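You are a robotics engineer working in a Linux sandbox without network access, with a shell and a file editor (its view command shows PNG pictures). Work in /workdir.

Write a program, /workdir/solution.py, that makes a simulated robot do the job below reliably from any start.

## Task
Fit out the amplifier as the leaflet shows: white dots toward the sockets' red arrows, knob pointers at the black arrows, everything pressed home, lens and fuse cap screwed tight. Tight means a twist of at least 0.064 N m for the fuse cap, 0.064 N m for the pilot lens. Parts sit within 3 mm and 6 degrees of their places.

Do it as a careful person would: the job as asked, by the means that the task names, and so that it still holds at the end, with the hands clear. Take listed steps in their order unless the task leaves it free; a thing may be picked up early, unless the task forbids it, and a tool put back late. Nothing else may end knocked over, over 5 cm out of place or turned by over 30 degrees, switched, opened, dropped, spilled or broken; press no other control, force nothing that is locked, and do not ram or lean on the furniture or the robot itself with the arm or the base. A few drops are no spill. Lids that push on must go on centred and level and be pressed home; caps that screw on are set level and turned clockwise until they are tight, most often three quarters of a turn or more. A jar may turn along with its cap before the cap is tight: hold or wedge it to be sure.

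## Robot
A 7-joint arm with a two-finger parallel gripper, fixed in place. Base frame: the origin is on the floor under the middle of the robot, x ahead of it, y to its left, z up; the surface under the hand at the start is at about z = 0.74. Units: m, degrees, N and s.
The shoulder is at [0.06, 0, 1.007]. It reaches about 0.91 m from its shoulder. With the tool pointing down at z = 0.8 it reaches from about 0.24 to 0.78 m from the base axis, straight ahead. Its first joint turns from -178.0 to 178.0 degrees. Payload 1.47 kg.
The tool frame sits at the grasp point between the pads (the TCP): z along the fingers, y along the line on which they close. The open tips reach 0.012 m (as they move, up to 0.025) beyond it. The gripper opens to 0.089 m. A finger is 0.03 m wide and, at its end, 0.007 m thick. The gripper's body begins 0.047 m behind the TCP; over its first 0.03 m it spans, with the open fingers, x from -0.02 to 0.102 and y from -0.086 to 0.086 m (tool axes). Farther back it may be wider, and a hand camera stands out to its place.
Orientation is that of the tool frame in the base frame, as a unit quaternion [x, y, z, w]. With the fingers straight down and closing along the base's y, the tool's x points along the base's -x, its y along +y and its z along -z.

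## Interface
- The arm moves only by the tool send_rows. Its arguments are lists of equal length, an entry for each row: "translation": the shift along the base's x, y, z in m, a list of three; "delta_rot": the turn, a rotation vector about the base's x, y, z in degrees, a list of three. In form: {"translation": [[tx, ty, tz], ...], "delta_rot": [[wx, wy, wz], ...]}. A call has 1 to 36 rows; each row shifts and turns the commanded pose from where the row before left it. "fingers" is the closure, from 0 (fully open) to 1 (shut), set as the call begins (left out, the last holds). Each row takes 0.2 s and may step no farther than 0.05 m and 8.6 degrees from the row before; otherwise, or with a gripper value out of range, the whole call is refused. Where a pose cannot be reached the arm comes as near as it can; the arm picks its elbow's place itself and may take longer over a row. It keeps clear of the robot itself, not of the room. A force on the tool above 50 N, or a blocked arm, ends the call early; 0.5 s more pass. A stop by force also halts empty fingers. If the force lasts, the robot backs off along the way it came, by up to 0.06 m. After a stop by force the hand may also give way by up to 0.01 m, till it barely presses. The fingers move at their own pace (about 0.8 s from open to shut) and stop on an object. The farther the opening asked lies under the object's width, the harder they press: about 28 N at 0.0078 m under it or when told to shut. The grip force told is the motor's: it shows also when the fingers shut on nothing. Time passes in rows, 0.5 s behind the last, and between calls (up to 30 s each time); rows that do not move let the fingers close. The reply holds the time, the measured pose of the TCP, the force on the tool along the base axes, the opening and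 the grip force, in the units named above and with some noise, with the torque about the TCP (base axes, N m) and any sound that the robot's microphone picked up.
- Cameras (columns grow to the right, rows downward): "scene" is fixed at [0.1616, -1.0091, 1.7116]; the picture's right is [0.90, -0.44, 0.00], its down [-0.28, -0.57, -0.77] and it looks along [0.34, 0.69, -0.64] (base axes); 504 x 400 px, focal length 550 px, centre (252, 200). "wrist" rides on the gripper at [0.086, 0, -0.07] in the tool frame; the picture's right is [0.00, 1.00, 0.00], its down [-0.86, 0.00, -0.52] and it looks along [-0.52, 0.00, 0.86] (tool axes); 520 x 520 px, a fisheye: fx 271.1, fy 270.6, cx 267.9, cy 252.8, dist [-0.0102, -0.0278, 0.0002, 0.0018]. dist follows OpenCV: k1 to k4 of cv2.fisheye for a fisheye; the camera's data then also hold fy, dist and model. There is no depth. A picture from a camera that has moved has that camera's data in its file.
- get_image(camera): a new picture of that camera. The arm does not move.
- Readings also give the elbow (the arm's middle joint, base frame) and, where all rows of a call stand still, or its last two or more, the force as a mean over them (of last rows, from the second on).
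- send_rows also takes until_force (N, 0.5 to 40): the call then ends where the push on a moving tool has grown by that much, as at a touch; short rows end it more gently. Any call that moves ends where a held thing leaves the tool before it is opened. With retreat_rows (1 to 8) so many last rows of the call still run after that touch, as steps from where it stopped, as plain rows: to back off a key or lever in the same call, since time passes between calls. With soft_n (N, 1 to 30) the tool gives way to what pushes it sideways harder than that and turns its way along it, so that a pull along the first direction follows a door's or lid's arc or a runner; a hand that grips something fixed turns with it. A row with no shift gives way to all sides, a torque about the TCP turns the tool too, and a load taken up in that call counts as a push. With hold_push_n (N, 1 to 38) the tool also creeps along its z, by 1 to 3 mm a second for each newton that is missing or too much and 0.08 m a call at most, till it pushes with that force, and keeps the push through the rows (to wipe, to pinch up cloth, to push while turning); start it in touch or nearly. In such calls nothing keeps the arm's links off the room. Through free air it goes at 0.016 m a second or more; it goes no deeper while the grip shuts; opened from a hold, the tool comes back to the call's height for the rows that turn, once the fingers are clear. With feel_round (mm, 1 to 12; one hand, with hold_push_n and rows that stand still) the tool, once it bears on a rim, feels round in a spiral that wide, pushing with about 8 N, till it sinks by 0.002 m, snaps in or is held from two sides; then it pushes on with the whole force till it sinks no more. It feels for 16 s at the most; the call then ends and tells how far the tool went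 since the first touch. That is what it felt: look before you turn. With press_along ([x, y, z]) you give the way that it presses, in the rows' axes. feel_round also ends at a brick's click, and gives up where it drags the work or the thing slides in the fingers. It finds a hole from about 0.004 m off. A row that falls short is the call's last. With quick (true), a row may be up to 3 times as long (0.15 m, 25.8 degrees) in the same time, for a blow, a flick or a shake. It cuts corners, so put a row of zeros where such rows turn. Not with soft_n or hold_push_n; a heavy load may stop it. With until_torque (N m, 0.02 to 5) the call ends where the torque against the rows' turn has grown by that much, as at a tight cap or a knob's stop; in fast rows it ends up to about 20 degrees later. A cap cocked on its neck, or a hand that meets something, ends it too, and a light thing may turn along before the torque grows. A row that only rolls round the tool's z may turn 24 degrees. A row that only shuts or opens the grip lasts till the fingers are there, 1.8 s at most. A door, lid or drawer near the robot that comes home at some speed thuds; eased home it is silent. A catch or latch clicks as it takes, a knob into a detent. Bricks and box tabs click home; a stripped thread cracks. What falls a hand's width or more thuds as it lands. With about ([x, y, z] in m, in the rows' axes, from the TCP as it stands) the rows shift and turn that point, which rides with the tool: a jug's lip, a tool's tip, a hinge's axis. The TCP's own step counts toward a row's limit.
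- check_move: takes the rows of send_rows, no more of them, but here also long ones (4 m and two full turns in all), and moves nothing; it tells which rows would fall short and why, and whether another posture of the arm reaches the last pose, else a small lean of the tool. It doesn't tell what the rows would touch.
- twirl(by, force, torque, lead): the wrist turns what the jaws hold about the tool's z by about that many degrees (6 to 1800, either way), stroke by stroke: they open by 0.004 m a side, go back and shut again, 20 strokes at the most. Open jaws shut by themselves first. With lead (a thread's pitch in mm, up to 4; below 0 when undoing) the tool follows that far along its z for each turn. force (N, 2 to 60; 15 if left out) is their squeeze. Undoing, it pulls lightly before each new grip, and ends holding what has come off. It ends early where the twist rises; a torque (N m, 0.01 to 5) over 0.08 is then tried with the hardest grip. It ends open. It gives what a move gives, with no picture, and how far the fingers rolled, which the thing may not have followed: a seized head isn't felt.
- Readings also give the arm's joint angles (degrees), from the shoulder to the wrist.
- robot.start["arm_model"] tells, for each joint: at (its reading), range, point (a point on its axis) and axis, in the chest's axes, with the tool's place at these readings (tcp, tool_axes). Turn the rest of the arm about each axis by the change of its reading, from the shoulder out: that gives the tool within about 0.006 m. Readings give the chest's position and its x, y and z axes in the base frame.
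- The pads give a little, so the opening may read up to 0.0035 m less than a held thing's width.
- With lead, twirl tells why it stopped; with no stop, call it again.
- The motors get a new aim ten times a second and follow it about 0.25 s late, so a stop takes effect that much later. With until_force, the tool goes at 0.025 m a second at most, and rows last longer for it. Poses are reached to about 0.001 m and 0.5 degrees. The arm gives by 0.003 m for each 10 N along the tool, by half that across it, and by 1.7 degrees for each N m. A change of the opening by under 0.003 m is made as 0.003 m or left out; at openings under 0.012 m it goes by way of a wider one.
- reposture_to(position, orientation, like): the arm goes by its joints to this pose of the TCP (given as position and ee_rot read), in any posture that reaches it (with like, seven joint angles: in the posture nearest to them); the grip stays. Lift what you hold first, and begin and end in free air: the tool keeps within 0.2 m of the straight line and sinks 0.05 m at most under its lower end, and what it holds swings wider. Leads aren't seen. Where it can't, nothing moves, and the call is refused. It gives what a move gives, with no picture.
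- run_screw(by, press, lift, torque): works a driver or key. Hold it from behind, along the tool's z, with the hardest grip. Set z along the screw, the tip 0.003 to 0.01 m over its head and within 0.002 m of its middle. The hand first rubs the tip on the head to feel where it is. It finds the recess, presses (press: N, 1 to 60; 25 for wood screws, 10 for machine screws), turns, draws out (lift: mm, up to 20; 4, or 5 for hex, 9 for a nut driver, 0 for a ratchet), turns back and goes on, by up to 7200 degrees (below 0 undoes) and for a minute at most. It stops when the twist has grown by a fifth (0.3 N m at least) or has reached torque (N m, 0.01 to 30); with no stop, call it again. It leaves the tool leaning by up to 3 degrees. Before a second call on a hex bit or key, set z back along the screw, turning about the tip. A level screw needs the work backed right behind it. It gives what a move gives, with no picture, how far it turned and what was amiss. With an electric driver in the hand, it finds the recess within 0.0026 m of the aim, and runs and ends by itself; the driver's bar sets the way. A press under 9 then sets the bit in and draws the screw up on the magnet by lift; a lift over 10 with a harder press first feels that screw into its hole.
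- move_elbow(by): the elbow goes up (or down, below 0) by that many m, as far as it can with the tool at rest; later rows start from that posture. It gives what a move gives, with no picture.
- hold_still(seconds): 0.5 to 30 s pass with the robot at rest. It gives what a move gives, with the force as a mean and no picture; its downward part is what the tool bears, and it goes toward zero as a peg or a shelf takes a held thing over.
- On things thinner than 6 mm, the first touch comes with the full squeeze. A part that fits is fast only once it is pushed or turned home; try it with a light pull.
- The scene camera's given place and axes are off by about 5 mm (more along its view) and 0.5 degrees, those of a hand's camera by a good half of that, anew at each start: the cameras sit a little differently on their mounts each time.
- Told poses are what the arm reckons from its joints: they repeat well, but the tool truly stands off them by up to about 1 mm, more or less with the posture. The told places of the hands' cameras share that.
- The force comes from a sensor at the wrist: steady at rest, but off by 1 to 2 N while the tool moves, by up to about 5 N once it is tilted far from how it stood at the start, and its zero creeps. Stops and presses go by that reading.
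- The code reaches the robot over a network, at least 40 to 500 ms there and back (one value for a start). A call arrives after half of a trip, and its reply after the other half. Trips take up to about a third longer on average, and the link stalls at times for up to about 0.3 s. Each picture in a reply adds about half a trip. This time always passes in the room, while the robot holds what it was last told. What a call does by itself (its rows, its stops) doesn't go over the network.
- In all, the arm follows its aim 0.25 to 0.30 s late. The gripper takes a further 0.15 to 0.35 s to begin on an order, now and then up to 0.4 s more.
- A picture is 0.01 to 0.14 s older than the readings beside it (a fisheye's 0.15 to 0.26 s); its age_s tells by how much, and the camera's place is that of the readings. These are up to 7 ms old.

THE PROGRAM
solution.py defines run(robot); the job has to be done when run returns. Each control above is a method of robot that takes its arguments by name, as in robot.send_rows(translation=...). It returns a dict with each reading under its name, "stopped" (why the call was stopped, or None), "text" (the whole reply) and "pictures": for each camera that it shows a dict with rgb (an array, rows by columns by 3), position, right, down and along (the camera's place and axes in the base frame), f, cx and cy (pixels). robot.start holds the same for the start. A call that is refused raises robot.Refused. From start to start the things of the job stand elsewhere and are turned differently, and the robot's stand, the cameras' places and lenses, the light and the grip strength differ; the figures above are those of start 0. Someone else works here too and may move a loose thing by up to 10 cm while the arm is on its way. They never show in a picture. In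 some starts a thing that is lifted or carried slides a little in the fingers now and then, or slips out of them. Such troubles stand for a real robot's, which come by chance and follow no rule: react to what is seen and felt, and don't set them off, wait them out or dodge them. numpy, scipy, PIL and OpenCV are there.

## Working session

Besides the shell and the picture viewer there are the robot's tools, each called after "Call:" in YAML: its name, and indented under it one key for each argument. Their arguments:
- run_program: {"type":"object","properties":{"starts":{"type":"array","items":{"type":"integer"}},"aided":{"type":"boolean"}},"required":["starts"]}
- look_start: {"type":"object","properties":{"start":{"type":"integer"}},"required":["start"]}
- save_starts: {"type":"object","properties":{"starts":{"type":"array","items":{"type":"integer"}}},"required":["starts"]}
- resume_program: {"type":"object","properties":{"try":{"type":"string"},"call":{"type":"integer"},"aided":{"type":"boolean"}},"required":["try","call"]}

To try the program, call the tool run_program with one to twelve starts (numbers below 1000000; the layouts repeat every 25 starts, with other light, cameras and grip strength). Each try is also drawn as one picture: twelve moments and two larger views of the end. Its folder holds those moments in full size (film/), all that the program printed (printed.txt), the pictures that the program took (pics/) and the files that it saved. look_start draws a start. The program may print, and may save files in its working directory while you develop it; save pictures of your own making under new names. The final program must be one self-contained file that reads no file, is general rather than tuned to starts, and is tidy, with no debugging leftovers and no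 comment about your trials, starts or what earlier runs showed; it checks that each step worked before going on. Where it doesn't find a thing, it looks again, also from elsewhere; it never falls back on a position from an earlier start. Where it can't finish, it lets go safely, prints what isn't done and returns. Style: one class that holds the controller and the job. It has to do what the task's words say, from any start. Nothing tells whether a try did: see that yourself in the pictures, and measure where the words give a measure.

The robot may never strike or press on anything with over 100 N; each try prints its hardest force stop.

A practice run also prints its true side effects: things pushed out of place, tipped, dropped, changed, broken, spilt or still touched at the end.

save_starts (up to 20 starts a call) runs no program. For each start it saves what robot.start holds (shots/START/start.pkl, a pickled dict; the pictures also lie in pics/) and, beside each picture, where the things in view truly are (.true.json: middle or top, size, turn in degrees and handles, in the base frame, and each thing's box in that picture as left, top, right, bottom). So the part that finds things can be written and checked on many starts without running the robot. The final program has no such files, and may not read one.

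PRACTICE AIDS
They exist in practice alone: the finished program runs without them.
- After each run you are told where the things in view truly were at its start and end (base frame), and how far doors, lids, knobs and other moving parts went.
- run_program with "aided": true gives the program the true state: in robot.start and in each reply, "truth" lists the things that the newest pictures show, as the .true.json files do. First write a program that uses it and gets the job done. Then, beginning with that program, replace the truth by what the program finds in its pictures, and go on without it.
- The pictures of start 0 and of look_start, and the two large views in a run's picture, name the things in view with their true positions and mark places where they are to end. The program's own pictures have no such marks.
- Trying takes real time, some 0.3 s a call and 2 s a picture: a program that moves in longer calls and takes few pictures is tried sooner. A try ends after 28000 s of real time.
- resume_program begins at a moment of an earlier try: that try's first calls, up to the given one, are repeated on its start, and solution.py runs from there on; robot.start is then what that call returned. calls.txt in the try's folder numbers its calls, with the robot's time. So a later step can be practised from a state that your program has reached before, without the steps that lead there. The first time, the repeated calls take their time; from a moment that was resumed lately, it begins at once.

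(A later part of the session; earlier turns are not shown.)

```bash
cd /workdir && cat src/40_camera.py src/50_see.py
```

```text
    # ------------------------------------------------------------------------------ cameras

    @staticmethod
    def camera_pose(picture):
        axes = Rotation.from_matrix(np.transpose([picture["right"], picture["down"], picture["along"]]))
        return pose(1000 * np.array(picture["position"]), axes.as_matrix())

    def make_view(self, picture):
        """A picture with its camera's data, and a mask of the pixels that show the room."""
        rgb = np.asarray(picture["rgb"], np.float32)
        told, on_hand = self.camera_pose(picture), picture.get("model") == "fisheye"
        view = SimpleNamespace(rgb=rgb, told=told, pose=told @ self.eye if on_hand else told, fx=picture["f"],
                               fy=picture.get("fy", picture["f"]), cx=picture["cx"], cy=picture["cy"],
                               dist=picture["dist"] if on_hand else None, tool=self.tool())
        mask = np.ones(rgb.shape[:2], np.uint8)
        if on_hand:
            dark = cv2.blur(rgb.max(2), (3, 3)) < 6
            labels = cv2.connectedComponents(dark.astype(np.uint8))[1]
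            corners = np.isin(labels, labels[[0, 0, -1, -1], [0, -1, 0, -1]]) & dark
            mask[cv2.dilate(corners.astype(np.uint8), np.ones((9, 9))) > 0] = 0
            for side in (-1, 1):
                inner = np.vstack([grid((-16, 16), (0, 8), (0, -20)), grid((-16, 16), (0, 13), (-21, -40))]).T
                for corner in (inner[:, :3], inner[:, 3:], np.transpose(grid((-18, 18), (0, 45), (-40, -90)))):
                    edge = (corner + [0, self.width() / 2 - 1, fingertips(self.width()) + 1]) * [1, side, 1]
                    hull = cv2.convexHull(project(view, apply(view.tool, edge)).astype(np.int32))
                    cv2.fillConvexPoly(mask, hull, 0)
            mask[int(project(view, apply(view.tool, (20, 0, -45)))[1]) - 4:] = 0
        view.mask = mask.astype(np.float32)
        return view

    def snap(self, camera="wrist"):
        self.rest()
        return self.make_view(self.robot.get_image(camera=camera)["pictures"][camera])

    def look(self, target, reach, solids, sight=-Z, apart_from=(), spin=None, aims=((-0.3, 0, 1),)):
        """Takes a picture of the target from about that far and along about that line of sight.

        The aims are the directions from the camera, in the tool's axes, in which the target may lie.
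        """
        choices = grid(np.arange(0, 360, 30), (0, 15, 30, 45), (1, 1.25, 1.6), np.arange(0, 360, 30), range(len(aims)))
        azimuth, slant, extra, roll, aim = (choice[(choices[1] > 0) | (choices[0] == 0)] for choice in choices)
        lines = (along((0, 0, 0), sight) @ turn(Z, azimuth) @ turn(Y, slant))[:, :3, 2]
        eyes = target - (reach * extra)[:, None] * lines
        tools = along(eyes, lines, level(roll)) @ invert(along(self.mount[:3, 3], np.array(aims)[aim.astype(int)]))
        joints, cost = self.postures(tools, solids)
        cost += slant / 12 + (extra - 1) * 5 + np.maximum(lean(-tools[:, :3, 2]) - 45, 0) / 15 + 0.3 * (aim > 0)
        cost += np.where(clearance(tools, np.vstack([hand_balls(self.opening), self.load]), solids) < 15, np.inf, 0)
        rays = np.linspace(eyes, target - 45 * lines, 14, axis=1)
        cost += 0.4 * np.maximum(15 - distance(rays, solids).min(1), 0)
        for view in apart_from:
            apart = np.degrees(np.arccos(np.clip(lines @ unit(target - view.pose[:3, 3]), -1, 1)))
            cost += np.maximum(32 - apart, 0) / 4
        if spin is not None:
            cost += np.abs(wrap(joints[:, 6] - spin)) / 20
        best = np.argmin(cost)
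        if not np.isfinite(cost[best]):
            raise RuntimeError("no place for the camera")
        self.travel(joints[best], solids)
        return self.snap()

    # ------------------------------------------------------------------------------ finding the kit

    @staticmethod
    def match_chassis(view, centre, radius, yaws, step):
        """The best fit of the chassis's top to a view near a place: its score and pose."""
        x, y = plan_view(np.eye(4), 96, 160, step)[..., :2].transpose(2, 0, 1)
        model = np.tile(np.float32([75, 90, 110]), x.shape + (1,))
        model[(x > PANEL[0]) & (x < PANEL[1]) & (np.abs(y) < PANEL[3])] = 215, 200, 155
        model[(x > 37) & (x < 89) & (np.abs(np.abs(y) - 111) < 35)] = 40, 40, 42
        for sx, sy in SOCKETS:
            model[np.hypot(x - sx, y - sy) < 17] = 190, 185, 172
        model, best = cv2.GaussianBlur(model, (0, 0), 1.0), (-1.0, None)
        for yaw in yaws:
            frame = pose((centre[0], centre[1], 0)) @ turn(Z, yaw)
            pixels = project(view, plan_view(frame @ pose((0, 0, PLATE + 5)), 96 + radius, 160 + radius, step))
            plan = cv2.GaussianBlur(sample(view.rgb, pixels), (0, 0), 0.8)
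            seen = cv2.matchTemplate(sample(view.mask, pixels), np.ones(x.shape, np.float32), cv2.TM_CCORR) / x.size
            score = np.where(seen > 0.6, cv2.matchTemplate(plan, model, cv2.TM_CCOEFF_NORMED), 0)
            i, j = np.unravel_index(np.argmax(score), score.shape)
            if score[i, j] > best[0]:
                best = score[i, j], frame @ pose((i * step - radius, j * step - radius, 0))
        return best

    def chassis_edges(self, view, amp, reach):
        """Rim points of the gold panel and the empty sockets, their outward normals and where the view shows them."""
        x0, x1, y0, y1 = PANEL
        rim = [(x, y, PLATE - 0.3, side, 0, 0) for x, side in ((x0, -1), (x1, 1)) for y in np.linspace(y0 + 6, y1 - 6, 40)]
        rim += [(x, y, PLATE - 0.3, 0, side, 0) for y, side in ((y0, -1), (y1, 1)) for x in np.linspace(x0 + 5, x1 - 5, 12)]
        rim += [(*((x, y, SOCKET_TOP) + 16.35 * out), *out) for x, y in SOCKETS for out in level(np.arange(-150.0, 151, 15))]
        rim = np.array(rim)
        points, eye = apply(amp, rim[:, :3]), view.pose[:3, 3]
        pixels = project(view, points)
        tangent = unit(project(view, points + np.cross(Z, rim[:, 3:]) @ amp[:3, :3].T) - pixels)
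        normal = tangent[:, ::-1] * [-1, 1]
        offsets = np.arange(-reach - 1, reach + 1.01, 0.25)
        line = pixels[:, None] + offsets[:, None] * normal[:, None]
        profile = sum(sample(view.rgb[..., :2].sum(2), line + k * tangent[:, None]) for k in (-1, 0, 1)) / 6
        fall = cv2.GaussianBlur(profile[:, :-8] - profile[:, 8:], (9, 1), 2.0)
        peak = np.clip(fall.argmax(1), 1, fall.shape[1] - 2)
        a, b, c = (fall[np.arange(len(fall)), peak + k] for k in (-1, 0, 1))
        found = offsets[peak + 4] + 0.125 * (a - c) / np.minimum(a - 2 * b + c, -1e-6)
        blockers = placed(amp, CHASSIS[1:] + FITTINGS[6:]) + self.part_solids()
        rays = points[:, None] + np.arange(3, 150, 6)[:, None] * unit(eye - points)[:, None]
        good = ((b > 12) & (b >= a) & (b >= c) & (sample(view.mask, line).min(1) > 0.99)
                & (distance(rays, blockers).min(1) > 2) & (lean(eye - points) < 60))
        return rim[good, :3], normal[good], (pixels + found[:, None] * normal)[good]

    def register(self, views, amp, calibrate=False, height_known=True):
        """Fits the chassis's pose, and if asked the hand camera's mount, to edges in the views."""
        def unpack(v):
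            return amp @ pose(v[:3]) @ turn(Z, v[3]), pose(v[5:8]) @ turn(v[8:]) if calibrate else self.eye

        def misfit(v):
            frame, eye = unpack(v)
            out = []
            for view, (rim, normal, pixels) in zip(views, edges):
                view.pose = view.told @ eye
                out.append(((project(view, apply(frame, rim)) - pixels) * normal).sum(1) + v[4])
            return np.concatenate(out + [v * stiffness])

        stiffness = np.array([0.01, 0.01, 30 if height_known else 1, 0.01, 1] + [0.3, 0.3, 0.3, 1, 1, 1] * calibrate)
        v = np.zeros(len(stiffness))
        for reach in (10, 6, 3, 2) if calibrate else (6, 3, 2):
            frame, eye = unpack(v)
            for view in views:
                view.pose = view.told @ eye
            edges = [self.chassis_edges(view, frame, reach) for view in views]
            v = least_squares(misfit, v, loss="cauchy", f_scale=reach / 5).x
        errors = np.abs(misfit(v)[:-len(v)])
        if (errors < 1).sum() < max(30, 0.6 * len(errors)):
            raise RuntimeError("the chassis isn't seen well")
        return unpack(v)

    def find_kit(self):
        """Finds the chassis in the room, then measures it and the hand camera's mount from close by."""
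        views = [self.make_view(picture) for picture in self.robot.start["pictures"].values()]
        for attempt in range(4):
            score, frame = max((self.match_chassis(view, (450, 0), 600, np.arange(0, 360, 5), 6) for view in views),
                               key=lambda match: match[0])
            self.bench = self.amp = frame
            try:
                if score > 0.6:
                    return self.measure_kit()
            except RuntimeError:
                pass
            slab = [box(-1500, 1500, -1500, 1500, 600, 1010)]
            views = [self.look(500 * level(50.0 * (attempt - 1)) + TABLE * Z, 420, slab), self.snap("scene")]
        raise RuntimeError("the amplifier wasn't found")

    def measure_kit(self):
        solids = self.solids() + placed(self.bench, [box(-500, 500, -600, 600, 600, 865)])
        views = [self.look(apply(self.amp, (0, 0, PLATE)), 260, solids)]
        score, frame = self.match_chassis(views[0], self.amp[:2, 3], 48, heading(self.amp[:, 0]) + np.arange(-6, 7), 2)
        if score < 0.7:
            raise RuntimeError("the chassis isn't where it seemed to be")
        self.bench = self.amp = frame
        for y, sight, spin in ((60, (0.4, 0, -1), 140), (-60, (0.4, 0, -1), -140), (-60, (0, 0.4, -1), -70), (60, (0, -0.4, -1), 70)):
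            views.append(self.look(apply(frame, (-20, y, PLATE)), 190, solids, frame[:3, :3] @ sight, spin=spin))
        self.bench = self.amp = frame = self.register(views, frame, calibrate=True, height_known=False)[0]
        spot = apply(frame, (15, 15, PLATE))
        height = self.press(spot, 0) - spot[2]
        if abs(height) > 5:
            raise RuntimeError("the chassis isn't as high as it seemed to be")
        self.amp, self.eye = self.register(views, pose(height * Z) @ frame, calibrate=True)
        self.bench = self.amp

    # ------------------------------------------------------------------------------ finding parts

    def read(self, view):
        """Adds to a view how much each pixel speaks for each material, its edges, and how far it sees freely."""
        if hasattr(view, "votes"):
            return view
        groups = [(placed(self.bench, [box(*TABLE_TOP, 700, TABLE)]), ["table"]), (placed(self.bench, GROUND[1:]), ["board"]),
                  (placed(self.bench, HOLDERS), ["white", "board"]), (placed(self.bench, [LABEL]), ["white", "cream", "grey"]),
                  (placed(self.bench, [LEADS]), ["table", "red", "wine", "blue", "rust", "black", "grey"]),
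                  (placed(self.amp, CHASSIS[:1]), ["plate", "gold", "black"]), (placed(self.amp, CHASSIS[1:]), ["black", "grey"]),
                  (placed(self.amp, FITTINGS), ["white", "black", "gold"]), (placed(self.bench, SURROUNDINGS), [])]
        view.rays = pixel_rays(view, 2)
        depth, which = cast(view.pose[:3, 3], view.rays, [solid for solids, _ in groups for solid in solids])
        size = view.rgb.shape[1::-1]
        group = np.repeat([*range(len(groups)), len(groups) - 1], [len(solids) for solids, _ in groups] + [1])[which]
        group = cv2.resize(group.astype(np.uint8), size, interpolation=cv2.INTER_NEAREST)
        view.depth = cv2.resize(depth, size, interpolation=cv2.INTER_NEAREST) * view.mask
        view.free = view.depth.copy()

        smooth = cv2.GaussianBlur(view.rgb, (0, 0), 0.6)
        plain = [(group == index) & (view.depth > 0) & (view.depth < 500 + 1500 * (view.dist is None)) for index in (0, 1)]
        for pixels, tint in zip(plain[::-1], ((0.61, 0.51, 0.43), 1)):
            if pixels.sum() > 4000:
                tints = smooth[pixels][::5]
                brightness = tints.sum(1)
                low, high = np.percentile(brightness, (45, 80))
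                self.white = tints[(brightness >= low) & (brightness <= high)].mean(0) / tint
        logs = np.log(smooth / np.float32(self.white) / 1.04 + 0.04)
        view.colour = colour = cv2.transform(logs, np.float32([[1 / 3, 1 / 3, 1 / 3], [1, -1, 0], [0, -1, 1]]))
        likely = {}
        for name, modes in COLOURS.items():
            modes = np.float32(modes)
            if name == "board" and plain[1].sum() > 4000:
                modes[:, 1:3] += np.clip(np.median(colour[plain[1]][::5, 1:], 0) - modes[0, 1:3], -0.04, 0.04)
            squares = [cv2.transform(((colour - mode[:3]) / mode[3:]) ** 2, np.ones((1, 3), np.float32)) for mode in modes]
            likely[name] = sum(np.exp(-0.5 * square) / (2 * mode[3:].prod()) for square, mode in zip(squares, modes))
        glare = np.float32(600) * ((smooth.max(2) > 250) & (smooth.min(2) > 200))
        for name in ("cream", "white", "metal", "chrome", "gold"):
            likely[name] += glare * (2 if name == "cream" else 1)
        view.bare = np.float32((group == 0) & (likely["table"] > 20))
        behind = np.zeros(group.shape, np.float32)
        for index, (_, names) in enumerate(groups[:-1]):
            near = cv2.dilate((group == index).astype(np.uint8), np.ones((5, 5)))
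            behind = np.maximum(behind, near * np.max([likely[name] for name in names], 0))
        likely["any"] = 10.0
        votes = np.array([likely[name] / (likely[name] + behind + 5 * (name != "any")) - 0.3 for name in MATERIALS])
        votes[:3] += (group == len(groups) - 1) * -np.minimum(votes[:3], 0)
        votes[3:] *= group != len(groups) - 1
        view.votes = np.float32(votes)

        contrast = colour * np.float32([1, 2.5, 2.5])
        dx, dy = (cv2.Sobel(contrast, cv2.CV_32F, *order, scale=0.125) for order in ((1, 0), (0, 1)))
        view.slopes = np.dstack([(dx * dx).sum(2), 2 * (dx * dy).sum(2), (dy * dy).sum(2)])
        return view

    def hide(self, views, part):
        """Keeps the pixels that show other parts from counting for this one."""
        solids = self.part_solids(part)
        for view in views:
            covered = cast(view.pose[:3, 3], self.read(view).rays, solids)[1] >= 0
            view.free = view.depth * cv2.resize(np.uint8(~covered), view.depth.shape[::-1], interpolation=cv2.INTER_NEAREST)

    @staticmethod
    def evidence(kind, poses, view):
        """How much a view speaks for each pose of a part, and how much it could at best."""
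        eye = view.pose[:3, 3]
        if kind.round:
            poses = along(poses[:, :3, 3], poses[:, :3, 2], eye - middle(kind, poses))
        sight = unit(np.einsum("nij,ni->nj", poses[:, :3, :3], eye - middle(kind, poses)))

        def locate(points):
            world = apply(poses, points).astype(np.float32)
            pixels = project(view, world)
            return pixels, sample(view.free, pixels) > np.linalg.norm(world - eye, axis=-1) - 8

        spots, edges = kind.spots, kind.edges
        pixels, seen = locate(spots[:, :3])
        weight = spots[:, 6] * np.where(spots[:, 3:6].any(1), np.maximum(sight @ spots[:, 3:6].T, 0), 1)
        if kind is GUARD:
            ray = apply(invert(poses), eye)[:, None] - spots[:, :3]
            cross = spots[:, :2] + ray[..., :2] * ((100 - spots[:, 2]) / np.maximum(ray[..., 2], 1e-3))[..., None]
            weight *= (spots[:, 2] > 99) | (np.abs(cross) > (68, 22)).any(-1)
        pixels[..., 1] += spots[:, 7] * view.votes.shape[1]
        score = (seen * weight * sample(view.votes.reshape(-1, view.votes.shape[2]), pixels)).sum(1)
        shown = (seen * weight).sum(1) / weight.sum(1)

        pixels, seen = locate(edges[:, :3])
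        tangent = project(view, apply(poses, edges[:, :3] + edges[:, 3:6])) - pixels
        facing = np.clip(5 * np.maximum(sight @ edges[:, 6:9].T, sight @ edges[:, 9:12].T), 0, 1)
        length = 4 * facing * edges[:, 12] * np.sqrt(np.maximum(1 - (sight @ edges[:, 3:6].T) ** 2, 0))
        tx, ty = np.moveaxis(unit(tangent), -1, 0)
        slopes = sample(view.slopes, pixels)
        across = np.sqrt(np.maximum(slopes[..., 0] * ty * ty - slopes[..., 1] * tx * ty + slopes[..., 2] * tx * tx, 0))
        score += (seen * length * (across / (across + 0.08) - 0.25)).sum(1)
        return score, (0.7 * weight.sum(1) + 0.5 * length.sum(1)) * (0.25 + 0.75 * shown)

    def rate(self, kind, poses, views, support):
        """The evidence for poses of a part, less a forfeit where it would float or sink into its support."""
        score, possible = np.sum([self.evidence(kind, poses, view) for view in views], 0)
        score /= possible
        if support:
            resting = along(poses[:, :3, 3], poses[:, :3, 2], -Z) if kind.round else poses
            gaps = distance(apply(resting, kind.skin), support, 5.0)
            upper = kind.skin[:, 2] > kind.height / 2
            low, high = gaps[:, ~upper].min(1), gaps[:, upper].min(1)
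            forfeit = 6 * np.maximum(-gaps.min(1) - 0.7, 0) + 2 * np.abs(np.minimum(low, high)) + 0.5 * np.abs(np.maximum(low, high))
            score -= forfeit / 250
            if kind.round:
                centre = middle(kind, poses)
                raised = centre[:, 2] - self.ground(centre) - kind.radius
                score -= 0.008 * np.clip(raised - 4, 0, 20) * (lean(poses[:, :3, 2]) > 20)
        return score

    def refine(self, kind, at, views, support, spread, rounds=12):
        """Improves a pose by random search; the spread is that of shifts along and turns about its own axes."""
        rng, half = np.random.default_rng(0), pose(kind.height / 2 * Z)
        mean, root, best = np.zeros(6), np.diag(np.asarray(spread, float)), (-np.inf, at)
        for _ in range(rounds):
            noise = rng.standard_normal((24, 6))
            steps = mean + np.vstack([noise, -noise, np.zeros(6)]) @ root.T
            poses = at @ half @ pose(steps[:, :3]) @ turn(steps[:, 3:]) @ invert(half)
            scores = self.rate(kind, poses, views, support)
            order = np.argsort(-scores)[:10]
            if scores[order[0]] > best[0]:
                best = scores[order[0]], poses[order[0]]
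            offsets = steps[order] - mean
            values, vectors = np.linalg.eigh(0.3 * root @ root.T + 0.06 * offsets.T @ offsets)
            mean, root = steps[order].mean(0), vectors * np.sqrt(np.maximum(values, 0))
        return best

    def support(self, part):
        """What a part could rest on."""
        return placed(self.bench, GROUND + HOLDERS) + placed(self.amp, CHASSIS + FITTINGS) + self.part_solids(part)

    def ground(self, points):
        """The height of the table, the board or the chassis under points."""
        kit, amp = apply(invert(self.bench), points), apply(invert(self.amp), points)
        on_board = (np.abs(kit[..., 0] - 40) < 150) & (np.abs(kit[..., 1]) < 350)
        on_amp = (np.abs(amp[..., 0]) < 95) & (np.abs(amp[..., 1]) < 160)
        return self.bench[2, 3] + np.select([on_amp, on_board], [PLATE, BOARD], TABLE)

    def guesses(self, kind, spot):
        """Rough poses of a part whose key colour shows at a spot."""
        floor = np.array([spot[0], spot[1], self.ground(spot)])
        if kind is GUARD:
            yaw, x, z = grid(np.arange(0, 360, 10), (-24, -12, 0, 12, 24), (66, 78, 90))
            lying = turn(Z, yaw) @ turn(X, 90) @ pose(np.stack([-x, 0 * x, -z], -1))
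            return pose(floor + 25 * Z) @ lying
        coloured = kind.spots[:, 7] == MATERIALS.index(kind.key)
        key = np.average(kind.spots[coloured, 2], weights=kind.spots[coloured, 6])
        if kind.height > 40:
            yaw, tilt, slide = grid(np.arange(0, 360, 12), (90,), (-16, -8, 0, 8, 16) if kind.key in ("blue", "metal") else (0,))
        else:
            yaw, tilt, slide = grid(np.arange(0, 360, 20), (30, 90, 135, 165)[:1 if kind is KNOB else 4], (kind.height / 2 - key,))
        lying = pose(floor + kind.radius * Z) @ turn(Z, yaw) @ turn(Y, tilt) @ pose(-(key + slide)[:, None] * Z)
        x, y = grid((-6, 0, 6), (-6, 0, 6))
        return np.concatenate([lying, pose(floor + np.stack([x, y, 0 * x], -1))])

    def spots(self, kind, views, centre, reach):
        """Places within reach of the centre where the views show a part's key colour."""
        step = 3
        points = plan_view(pose(centre) @ pose(rot=self.bench[:3, :3]), reach[0], reach[1], step)
        points[..., 2] = self.ground(points) + min(1.3 * kind.radius, 28)
        beside = (points[..., 2] < PLATE) | (max(reach) < 100)
        total, weights, found = 0, 0.05, []
        for view in views:
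            pixels, away = project(view, points), view.pose[:3, 3] - points
            span = np.linalg.norm(away, axis=-1)
            weight = (sample(view.free, pixels) > span - 8) * (away[..., 2] / span) ** 6 * (300 / span) ** 2
            votes = view.votes[[MATERIALS.index(kind.key), -1]]
            total, weights = total + weight[..., None] * sample(np.dstack(votes), pixels), weights + weight
        for strength in cv2.split(cv2.GaussianBlur(total / weights[..., None], (0, 0), min(kind.radius, 40) / 2.2 / step)):
            peaks = (strength == cv2.dilate(strength, np.ones((7, 7)))) & (strength > -0.2) & (weights > 0.1) & beside
            found.append(points[peaks][np.argsort(-strength[peaks])])
        return np.vstack([found[0][:6 + 3 * kind.count], found[1][:8 * (kind.height < 40)]])

    def detect(self, part, views, centre, reach):
        """The best pose for a part within reach of the centre, and how well the views bear it out."""
        kind, support, rough = part.kind, self.support(part), []
        self.hide(views, part)
        likely = [part.at] * (part.at is not None) + [self.bench @ GUARD_STAND] * (kind is GUARD)
        for poses in [self.guesses(kind, spot) for spot in self.spots(kind, views, centre, reach)] + [at[None] for at in likely]:
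            near = self.nearest(views, middle(kind, poses[0]))
            scores = self.rate(kind, poses, near, None) + 0.2 * (len(poses) == 1)
            for _ in range(3):
                index = scores.argmax()
                rough.append((scores[index], poses[index], near))
                scores[poses[:, :3, 2] @ poses[index, :3, 2] > 0.75] = -9
        rough.sort(key=lambda guess: -guess[0])
        spread = [3, 3, 6 if kind.height > 40 else 3] + [8, 8, 12 * (kind is GUARD)]
        fits = [(*self.refine(kind, at, near, support, spread, 8), near) for score, at, near in rough[:12] if score > -1]
        fits.sort(key=lambda fit: distance(middle(kind, fit[1])[None], placed(self.bench, GROUND[1:]), 200)[0] / 1200 - fit[0])
        fits = [fit for fit in fits if np.linalg.norm(middle(kind, fit[1]) - middle(kind, fits[0][1])) < 60]
        return max((self.polish(kind, at, near, support) for _, at, near in fits[:2]), key=lambda fit: fit[0], default=(0, None))

    def polish(self, kind, at, views, support):
        """The best pose near a rough one; a part that seems to stand is taken to stand straight."""
        for size in (2.0, 1.0):
            score, at = self.refine(kind, at, views, support, size * np.array([1, 1, 1, 3, 3, 3 * (kind is GUARD)]), 14)
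        stand = self.bench @ GUARD_STAND
        if kind is GUARD and np.linalg.norm(middle(kind, at) - middle(kind, stand)) < 12 and lean(at[:3, 2]) < 20:
            return score, stand
        rings = apply(self.bench, [(x, y, BOARD + 1) for x, y in RINGS])
        apart = np.linalg.norm(rings - at[:3, 3], axis=1)
        if kind.keyed and lean(at[:3, 2]) < 30 and apart.min() < 25:
            return score, pose(rings[apart.argmin()])
        if kind.round and lean(at[:3, 2]) < 40:
            foot = middle(kind, at) * [1, 1, 0]
            foot[2] = self.ground(foot) + kind.keyed
            plumb = self.refine(kind, along(foot, Z, at[:3, 0]), views, support, [1.5, 1.5, 0, 0, 0, 0])
            rim = self.ground(plumb[1][:3, 3] + (kind.radius - 2) * level(np.arange(0.0, 360, 45)))
            if plumb[0] > score - 0.07 and rim.max() < foot[2] + 1:
                return plumb
        return score, at

    @staticmethod
    def nearest(views, point):
        """The views that show a point best."""
        def merit(view):
            away = view.pose[:3, 3] - point
            span = np.linalg.norm(away)
            ring = point + 20 * level(np.arange(0.0, 360, 60)) + 10 * Z
            return (sample(view.depth, project(view, ring)) > span - 45).mean() * away[2] / span ** 2
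        ranked = sorted(views, key=merit, reverse=True)
        return [view for view in ranked[:3] if merit(view) >= 0.25 * merit(ranked[0])]


    def survey(self):
        """Looks over the bench for the parts that aren't fitted yet, and for bare places on the table."""
        solids = self.solids() + placed(self.bench, [box(-500, 500, -600, 600, 600, 855)])
        views = [self.look(apply(self.bench, (x, y, BOARD)), 310, solids)
                 for x, y in ((-110, 0), (-110, 290), (160, 290), (170, 0), (150, -280), (-110, -280))]
        self.take_stock(views)

    def take_stock(self, views):
        loose = [part for part in self.parts if not part.fitted]
        for part in loose:
            part.at = None
        for part in loose:
            if part.kind is FUSE:
                part.at = self.bench @ pose((*FUSE_STAND, BOARD + 1))
                continue
            part.quality, at = self.detect(part, views, apply(self.bench, (20, 0, 0)), (330, 560))
            part.at = at if part.quality > 0.25 else None
        x0, x1, y0, y1 = TABLE_TOP
        x, y = grid(np.arange(x0 + 110, x1 - 100, 30), np.arange(y0 + 110, 520, 30))
        spots = apply(self.bench, np.stack([x, y, TABLE + 0 * x], -1))
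        discs = spots[:, None] + np.vstack([radius * level(np.arange(0.0, 360, 15)) for radius in (15, 30, 45, 60)])
        bare = np.max([sample(view.bare * view.mask, project(view, discs)) for view in views], 0)
        self.bare = spots[bare.mean(1) > 0.97]
```

```bash
cd /workdir && cat src/55_marks.py src/60_plan.py src/70_skills.py src/80_job.py
```

```text
    def locate(self, part):
        """Looks closely at a loose part from two sides, and at its neighbours; searches the bench if it is gone."""
        kind = part.kind
        for attempt in range(3):
            if attempt or part.at is None:
                self.survey()
            if part.at is None:
                continue
            target, solids, reach = middle(kind, part.at), self.solids(), 150 + kind.height / 2
            views = [self.look(target, reach, solids, -Z + 0.6 * (kind.keyed and lean(part.at[:3, 2]) < 20) * unit(target * [1, 1, 0]))]
            views.append(self.look(target, reach, solids, apart_from=views))
            for radius in (15 + kind.height / 2, 150):
                quality, at = self.detect(part, views, target, (radius, radius))
                if quality > kind.least:
                    break
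            else:
                continue
            part.at, part.quality = at, quality
            if np.linalg.norm(middle(kind, at) - target) < 40:
                self.follow_neighbours(part, views)
                return views
            return self.locate(part)
        raise RuntimeError(f"the {kind.name} wasn't found")

    def follow_neighbours(self, part, views):
        for other in self.parts:
            if other is not part and other.at is not None and not other.fitted and other.kind is not FUSE:
                centre = middle(other.kind, other.at)
                if np.linalg.norm(centre - middle(part.kind, part.at)) < 50 + other.kind.height / 2 + part.kind.height / 2:
                    quality, at = self.detect(other, views, centre, (40, 40))
                    if quality > other.kind.least and np.linalg.norm(middle(other.kind, at) - centre) < 50:
                        other.at = at

    def dot_in(self, view, part):
        """The heading of a standing valve's white dot, if the view shows it, and the heading that it is seen from."""
        at = along(part.at[:3, 3], part.at[:3, 2], view.pose[:3, 3] - part.at[:3, 3])
        shifts = np.arange(-2.5, 2.51, 0.1)
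        scores = self.rate(part.kind.collar, at @ pose(np.outer(shifts, Y)), [self.read(view)], None)
        at = at @ pose(np.average(shifts, weights=np.exp(40 * (scores - scores.max()))) * Y)
        at = along(at[:3, 3], at[:3, 2], view.pose[:3, 3] - at[:3, 3])
        height, angle = np.meshgrid(np.arange(10, 36.1, 0.4), np.arange(-75, 75.1, 1.5), indexing="ij")
        band = sample(view.rgb / np.float32(self.white), project(view, apply(at, 15.5 * level(angle) + height[..., None] * Z))).min(2)
        y, x = np.mgrid[-11:12, -11:12] * 0.4
        disc, ring = np.hypot(x, y) < 2.2, (np.hypot(x, y) > 3.7) & (np.hypot(x, y) < 4.6)
        inner = cv2.erode(band, disc.astype(np.uint8))
        outer = cv2.filter2D(band, -1, np.float32(ring / ring.sum()))
        contrast = (inner - outer) / (outer + 0.15) * (np.abs(height - part.kind.dot) < 4) * (np.abs(angle) < 58)
        i, j = np.unravel_index(contrast.argmax(), contrast.shape)
        facing = heading(at[:3, 0])
        self.dbg = band, contrast.max(), height[i, j]
        if contrast[i, j] < 0.25:
            return None, facing
        near = np.hypot(height - height[i, j], (angle - angle[i, j]) * 0.27) < 4.2
        weight = np.clip(band - (inner[i, j] + outer[i, j]) / 2, 0, inner[i, j] - outer[i, j]) * near
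        return facing + np.average(angle, weights=weight), facing

    def find_dot(self, part):
        """Looks round a standing valve and turns its pose so that x points to its white dot."""
        solids, foot = self.solids(), part.at[:3, 3]
        headings, seen = np.arange(0, 360, 10), []
        side = heading(self.shoulder - foot)
        for _ in range(7):
            view = self.look(foot + part.kind.dot * Z + 15 * level(side), 150, solids, -level(side) - 1.1 * Z, aims=WIDE_AIMS)
            dot, facing = self.dot_in(view, part)
            if dot is not None and (abs(wrap(dot - facing)) < 28 or abs(wrap(dot - side)) < 8):
                part.at = along(foot, part.at[:3, 2], level(dot))
                return
            seen += [facing, side]
            unseen = np.abs(wrap(headings[:, None] - np.array(seen))).min(1)
            side = dot if dot is not None else headings[np.minimum(unseen, 90).argmax()]
        raise RuntimeError(f"the {part.kind.name}'s dot wasn't seen")

    def end_is_closed(self, shield, end):
        """Looks at an end of a shield, given as a pose with z outward, for the lid with its small hole."""
        view = self.look(end[:3, 3], 150, self.solids(), -end[:3, 2] - 0.8 * Z, aims=WIDE_AIMS)
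        x, y = grid(np.arange(-5, 5.1, 0.5), np.arange(-5, 5.1, 0.5))
        circles = np.array([3.2, 8, 13])[:, None, None] * level(np.arange(0.0, 360, 15)) + np.stack([x, y, 0 * x], -1)[:, None, None]
        hole, face, rim = np.moveaxis(np.log(sample(view.rgb.sum(2), project(view, apply(end, circles))) + 30), 1, 0)
        ratio = (np.median(np.abs(hole - face), -1) / (np.mean(np.abs(face - rim), -1) + 0.03)).max()
        self.dbg = ratio, unit(view.pose[:3, 3] - end[:3, 3]) @ end[:3, 2]
        return ratio > 1.8

    def find_open_end(self, shield):
        """Turns a shield's pose so that its foot is the open end."""
        ends = [shield.at @ pose(SHIELD.height * Z), shield.at @ turn(X, 180)]
        outlook = [distance(apply(end, 30 * Z)[None] + 20 * Z, self.solids(shield))[0]
                   + 30 * end[:3, 2] @ (3 * Z + unit((self.shoulder - end[:3, 3]) * [1, 1, 0])) for end in ends]
        which = np.argmax(outlook)
        if self.end_is_closed(shield, ends[which]) == bool(which):
            shield.at = ends[0] @ turn(X, 180)

    @staticmethod
    def pointer_in(view, at):
        """The heading of the dark line on a standing knob."""
        frame = pose(apply(at, KNOB.height * Z))
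        points = plan_view(frame, 10, 10, 0.25)
        top, offset = sample(view.rgb.sum(2), project(view, points)), (points - frame[:3, 3])[..., :2]
        inside = np.linalg.norm(offset, axis=-1) < 10
        light, darkest = np.median(top[inside]), np.percentile(top[inside], 1)
        if darkest > 0.8 * light:
            raise RuntimeError("a knob's pointer wasn't seen")
        dark = np.clip(0.6 * light + 0.4 * darkest - top, 0, None) * inside
        centre = (dark[..., None] * offset).sum((0, 1)) / dark.sum()
        return heading(centre)

    def check_chassis(self):
        """Measures the chassis's place anew, since it stands loose."""
        view = self.look(apply(self.amp, (-55, 0, PLATE)), 215, self.solids())
        try:
            amp = self.register([view], self.amp)[0]
        except RuntimeError:
            rough = self.match_chassis(view, self.amp[:2, 3], 120, heading(self.amp[:, 0]) + np.arange(-20, 21, 2), 2)[1]
            amp = self.register([view], pose(self.amp[2, 3] * Z) @ rough)[0]
        amp[2, 3] = self.amp[2, 3]
        for part in self.parts:
            if part.fitted:
                part.at = amp @ invert(self.amp) @ part.at
        self.amp = amp

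    # ------------------------------------------------------------------------------ planning holds

    def ease(self, tools, opening, solids):
        """How awkward it is to bring the open hand to each of the tool poses and away again; inf where it can't."""
        shape, tools = tools.shape[:-2], tools.reshape(-1, 4, 4)
        slant, balls = lean(-tools[:, :3, 2]), hand_balls(opening)
        cost, live = np.full(len(tools), np.inf), np.flatnonzero(slant < 78)
        joints = np.zeros((len(tools), 7))
        joints[live], cost[live] = self.postures(tools[live], solids)
        gap, margin = np.full(len(tools), 5.0), 3.0 * (balls[:, 2] < -30)
        for back, up in ((0, 0), (12, 0), (28, 0), (STANDOFF, 0), (0, 18), (0, 45)):
            live = np.flatnonzero(np.isfinite(cost))
            if len(live) == 0:
                break
            frames = pose(up * Z) @ tools[live] @ pose(-back * Z)
            gap[live] = np.minimum(gap[live], clearance(frames, balls + np.outer(margin, (0, 0, 0, 1)), solids, 5.0))
            cost[gap < self.least_gap] = np.inf
            if back + up > 40:
                others, which = inverse(self.shoulder, frames)
                cost[np.setdiff1d(live, live[which[np.abs(others - joints[live[which]]).max(1) < 35]])] = np.inf
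        return (cost + (slant / 60) ** 2 + 0.12 * (5 - gap) ** 2).reshape(shape)

    def posture(self, tool, near):
        """The posture for a tool pose that is nearest to another."""
        joints = inverse(self.shoulder, tool[None])[0]
        apart = np.abs(joints - near).max(1)
        if not (apart < 50).any():
            raise RuntimeError("a place is out of the arm's reach")
        return joints[apart.argmin()]

    def approach(self, tool, standoff, solids):
        """Goes to the standoff pose in a posture from which the tool pose is easily reached."""
        joints, cost = self.postures(tool[None], solids)
        if not np.isfinite(cost[0]):
            raise RuntimeError("a place is out of the arm's reach")
        self.travel(self.posture(standoff, joints[0]), solids)

    def table_spots(self, part, count):
        """Handy places on the bare table."""
        solids = [solid for solid in self.solids(part) if solid[1][0] < 1000]
        spots = self.bare[distance(self.bare + 10 * Z, solids, 80) > 20 + part.kind.height / 2]
        reach = np.linalg.norm((spots - self.shoulder)[:, :2], axis=1)
        cost = np.abs(reach - 470) + np.linalg.norm(spots - self.amp[:3, 3] - PLATE * Z, axis=1) / 3 - distance(spots + 10 * Z, solids, 90)
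        chosen = []
        for spot in spots[np.argsort(cost)]:
            if len(chosen) < count and all(np.linalg.norm(spot - other) > 130 for other in chosen):
                chosen.append(spot)
        return pose(np.reshape(chosen, (-1, 3)))

    def plan_hop(self, part, goals, forfeits, solids):
        """The next hop that brings a part toward any of the goals, by way of the table where one hold won't do."""
        kind = part.kind
        starts = part.at @ kind.rolls
        rests = (self.table_spots(part, 3)[:, None] @ kind.rests).reshape(-1, 4, 4)
        take, put, lay = (self.ease(poses[:, None] @ kind.holds, kind.opening, solids) for poses in (starts, goals, rests))
        ends = put = put + forfeits
        for _ in range(2):
            onward = (lay + ends.min(0) + kind.forfeits).min(1) + HOP
            ends = np.vstack([put, lay + onward[:, None]])
        total = take.min(0) + ends.min(0) + kind.forfeits
        hold = total.argmin()
        end = ends[:, hold].argmin()
        return SimpleNamespace(cost=total[hold], hold=hold, start=starts[take[:, hold].argmin()],
                               end=np.concatenate([goals, rests])[end], final=end < len(goals))

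    def plan_screw(self, part, goal, solids):
        """The hop that sets a standing cap on its thread with room to turn it, and the angle of a stroke."""
        kind = part.kind
        starts, ends = part.at @ kind.rolls, goal @ kind.rolls
        take, put = (self.ease(poses[:, None] @ kind.holds, kind.opening, solids) for poses in (starts, ends))
        joints = self.postures((ends[:, None] @ kind.holds).reshape(-1, 4, 4), solids)[0].reshape(put.shape + (7,))
        smooth = np.where(np.abs(joints - np.roll(joints, 1, 0)).max(2) < 35, 0, np.inf)
        worst, totals = put, []
        for steps in range(1, 9):
            worst = np.maximum(worst, np.roll(put, steps, 0) + np.roll(smooth, steps - 1, 0))
            totals.append(worst + take.min(0) + 2 * kind.forfeits + lean(-kind.holds[:, :3, 2]) / 30 + 12 / steps)
        steps, roll, hold = np.unravel_index(np.argmin(totals), np.shape(totals))
        return SimpleNamespace(cost=np.min(totals), hold=hold, start=starts[take[:, hold].argmin()], end=ends[roll],
                               final=True, stroke=15.0 * (steps + 1))

    def plan_fit(self, part, goal, solids):
        """The hop that takes a standing part to its place, turned just so."""
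        kind = part.kind
        starts, ends = part.at @ kind.rolls, goal @ kind.rolls
        take, put = (self.ease(poses[:, None] @ kind.holds, kind.opening, solids) for poses in (starts, ends))
        total = take + put + 2 * kind.forfeits + lean(-kind.holds[:, :3, 2]) / 15
        roll, hold = np.unravel_index(total.argmin(), total.shape)
        return SimpleNamespace(cost=total.min(), hold=hold, start=starts[roll], end=ends[roll], final=True)

    # ------------------------------------------------------------------------------ skills

    def take(self, part, hop):
        """Grips a part as planned and lifts it."""
        kind, hold, width = part.kind, part.kind.holds[hop.hold], part.kind.widths[hop.hold]
        tool = hop.start @ hold
        standoff = tool @ pose(-STANDOFF * Z)
        self.grip(kind.opening)
        self.approach(tool, standoff, self.solids())
        self.confirm(part)
        if self.move(tool, step=5, until_force=7):
            if np.linalg.norm((self.tool() - tool)[:3, 3]) > 3.5:
                self.move(standoff)
                raise RuntimeError(f"the fingers met something on their way to the {kind.name}")
            self.shift(1.5 * Z)
        self.grip(max(width - 9, 0))
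        if abs(self.width() + 1 - width) > 4.5:
            self.grip(kind.opening)
            self.move(standoff)
            raise RuntimeError(f"the fingers missed the {kind.name}")
        self.in_hand = pose((invert(self.tool()) @ tool)[:3, 3] * [1, 0, 1]) @ invert(hold)
        self.held, self.held_width, part.at = part, self.width(), None
        self.load = np.c_[apply(self.in_hand, kind.skin), np.full(len(kind.skin), 2.0)]
        self.shift(40 * Z, step=8)
        self.check_hold()

    def confirm(self, part):
        """Makes sure from the standoff that a part still lies where it was seen."""
        view = self.snap()
        self.hide([view], part)
        quality, at = self.refine(part.kind, part.at, [view], self.support(part), (2, 2, 2, 2, 2, 0))
        self.dbg = quality, middle(part.kind, at) - middle(part.kind, part.at)

    def check_hold(self):
        if self.width() < self.held_width - 3:
            name = self.held.kind.name
            self.held, self.load = None, np.zeros((0, 4))
            raise RuntimeError(f"the {name} slipped out of the fingers")

    def above(self, goal):
        """How far the held part is above a pose."""
        return (self.tool() @ self.in_hand - goal)[2, 3]

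    def lower(self, goal, entry):
        """Carries the held part over a pose and lowers it till it touches, which it may from the entry height on."""
        tool = goal @ invert(self.in_hand)
        self.approach(tool, pose((entry + 28) * Z) @ tool, self.solids())
        self.check_hold()
        if not self.move(pose((entry + 4) * Z) @ tool, step=5, until_force=5):
            self.move(pose(-4 * Z) @ tool, step=1.2, until_force=4)
        self.check_hold()
        return self.above(goal)

    def seat(self, goal, entry, rim, force):
        """Lowers the held part into its place, feeling for it while it stays above the rim height, and pushes it in."""
        for width in (3, 5):
            if (self.lower(goal, entry) if width == 3 else self.above(goal)) > rim:
                self.move(self.aim, still=3, hold_push_n=8, feel_round=width, press_along=[0, 0, -1])
        if self.above(goal) > rim:
            raise RuntimeError(f"the {self.held.kind.name} didn't go into its place")
        if force:
            self.shift(-25 * Z, step=1, until_force=force)
        return self.above(goal)

    def let_go(self, at):
        """Opens the fingers round the held part, which is then at that pose, and draws back."""
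        part = self.held
        self.grip(part.kind.opening)
        part.at, self.held, self.load = at, None, np.zeros((0, 4))
        self.move(self.aim @ pose(-STANDOFF * Z), step=10)

    def twist(self, axis, degrees, step=5.0, **options):
        """Turns the hand about an upright axis."""
        angles = np.linspace(0, degrees, int(np.ceil(abs(degrees) / step)) + 1)[1:]
        return self.follow(pose(axis) @ turn(Z, angles) @ pose(-axis) @ self.aim, **options)

    def torque(self, axis):
        """The torque on the tool about an upright axis."""
        force = self.rest()
        return self.reading["moment"][2] + np.cross(self.tool()[:3, 3] - axis, force)[2] / 1000

    def press(self, point, force):
        """Presses on a point from above with the shut fingertips, or just touches it; tells how high they stopped."""
        solids = [solid for solid in self.solids() if distance(point[None] - 2 * Z, [solid])[0] > 0]
        tools = along(point + fingertips(0) * Z, -Z, level(np.arange(0, 360, 15)))
        tool = tools[self.ease(pose(3 * Z) @ tools, 0, solids).argmin()]
        self.approach(tool, pose(25 * Z) @ tool, self.solids())
        self.grip(0)
        if not self.move(pose(7 * Z) @ tool, step=5, until_force=5):
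            self.move(pose(-8 * Z) @ tool, step=0.6, until_force=3)
        if force:
            self.shift(-30 * Z, step=1, until_force=force)
        height = self.tool()[2, 3] - fingertips(0)
        self.move(pose(25 * Z) @ tool, step=10)
        return height

    # ------------------------------------------------------------------------------ the job

    def stands(self, part, solids):
        """Poses in which a part can stand and be taken from above, and what each hold of it there forfeits."""
        kind = part.kind
        if kind.keyed:
            places = self.bench @ pose([(x, y, BOARD + 1) for x, y in RINGS])
            column = np.array([(0, 0, z, kind.radius) for z in range(32, 130, 10)])
            places = places[clearance(places, column, self.part_solids(part)) > 3]
        else:
            places = self.table_spots(part, 3)
        goals = places[:, None] @ kind.rolls
        straight = kind.holds[lean(-kind.holds[:, :3, 2]) < 1]
        onward = self.ease(goals[:, ::3, None] @ straight, kind.opening, solids).min(2)
        forfeits = np.minimum(onward, 4).mean(1) + np.where(np.isfinite(onward).any(1), 0, np.inf)
        goals, forfeits = goals.reshape(-1, 4, 4), np.repeat(forfeits, len(kind.rolls))
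        if kind.height < 30:
            tipped = goals @ pose(Z) @ resting(kind, turn(Y, -28))
            goals, forfeits = np.concatenate([goals, tipped]), np.concatenate([forfeits, forfeits + 2])
        return goals, forfeits[:, None]

    def stand_up(self, part):
        """Brings a part to stand straight: a valve in a ring, anything else on level ground."""
        for _ in range(6):
            views = self.locate(part)
            if part.kind is SHIELD:
                self.find_open_end(part)
            if lean(part.at[:3, 2]) < 8:
                return views
            solids = self.solids(part)
            hop = self.plan_hop(part, *self.stands(part, solids), solids)
            if not np.isfinite(hop.cost):
                raise RuntimeError(f"no way to take the {part.kind.name}")
            self.take(part, hop)
            if hop.final and part.kind.keyed:
                self.seat(hop.end, 13, 6, 3)
            else:
                self.lower(hop.end, 4)
            self.let_go(hop.end)
        raise RuntimeError(f"the {part.kind.name} wouldn't stand")

    def plug_in(self, part, place):
        self.check_chassis()
        self.stand_up(part)
        self.find_dot(part)
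        goal = self.amp @ pose((*place, 805.5)) @ turn(Z, 180 + getattr(self, "skew", 0))
        hop = self.plan_fit(part, goal, self.solids(part))
        self.take(part, hop)
        self.seat(hop.end, 13, 7, 15)
        self.let_go(goal)
        part.fitted = True
        self.press(apply(goal, part.kind.height * Z), 33)

    def fit_shield(self, part, place):
        self.check_chassis()
        self.stand_up(part)
        goal = self.amp @ pose((*place, 805))
        solids = self.solids(part)
        hop = self.plan_hop(part, goal @ SHIELD.rolls, lean(-SHIELD.holds[:, :3, 2]) / 15, solids)
        self.take(part, hop)
        self.seat(hop.end, 72, 8, 15)
        self.let_go(goal)
        part.fitted = True
        self.press(apply(goal, part.kind.height * Z), 33)

    def fit_guard(self, part):
        self.check_chassis()
        goal = self.amp @ pose((*np.mean(BUSHES, 0), 805)) @ turn(Z, 90)
        for _ in range(5):
            self.locate(part)
            hop = self.plan_hop(part, goal @ GUARD.rolls, lean(-GUARD.holds[:, :3, 2]) / 30, self.solids(part))
            self.take(part, hop)
            if hop.final:
                break
            self.lower(hop.end, 8)
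            self.let_go(hop.end)
        self.seat(hop.end, 50, 9, 15)
        self.let_go(goal)
        part.fitted = True
        for x in (0, -50, 50):
            self.press(apply(goal, (x, 0, GUARD.height)), 33)

    def fit_fuse(self, part):
        self.check_chassis()
        goal = self.amp @ pose((*HOLDER, 806))
        hop = self.plan_hop(part, goal @ FUSE.rolls, lean(-FUSE.holds[:, :3, 2]) / 15, self.solids(part))
        self.take(part, hop)
        self.seat(hop.end, 19, 12, 3)
        self.let_go(goal)
        part.fitted = True

    def screw_on(self, part, place, foot, entry):
        self.check_chassis()
        self.stand_up(part)
        goal = self.amp @ pose((*place, foot))
        hop = self.plan_screw(part, goal, self.solids(part))
        self.take(part, hop)
        self.lower(hop.end, entry)
        return goal, hop

    def fit_knob(self, part, place):
        self.check_chassis()
        views = self.stand_up(part)
        part.at = along(part.at[:3, 3], Z, level(self.pointer_in(views[0], part.at)))
        goal = self.amp @ pose((*place, 808)) @ turn(Z, getattr(self, "skew", 0))
        hop = self.plan_fit(part, goal, self.solids(part))
        self.take(part, hop)
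        self.seat(hop.end, 14, 10, 12)
        self.let_go(goal)
        part.fitted = True
        self.press(apply(goal, part.kind.height * Z), 33)
```

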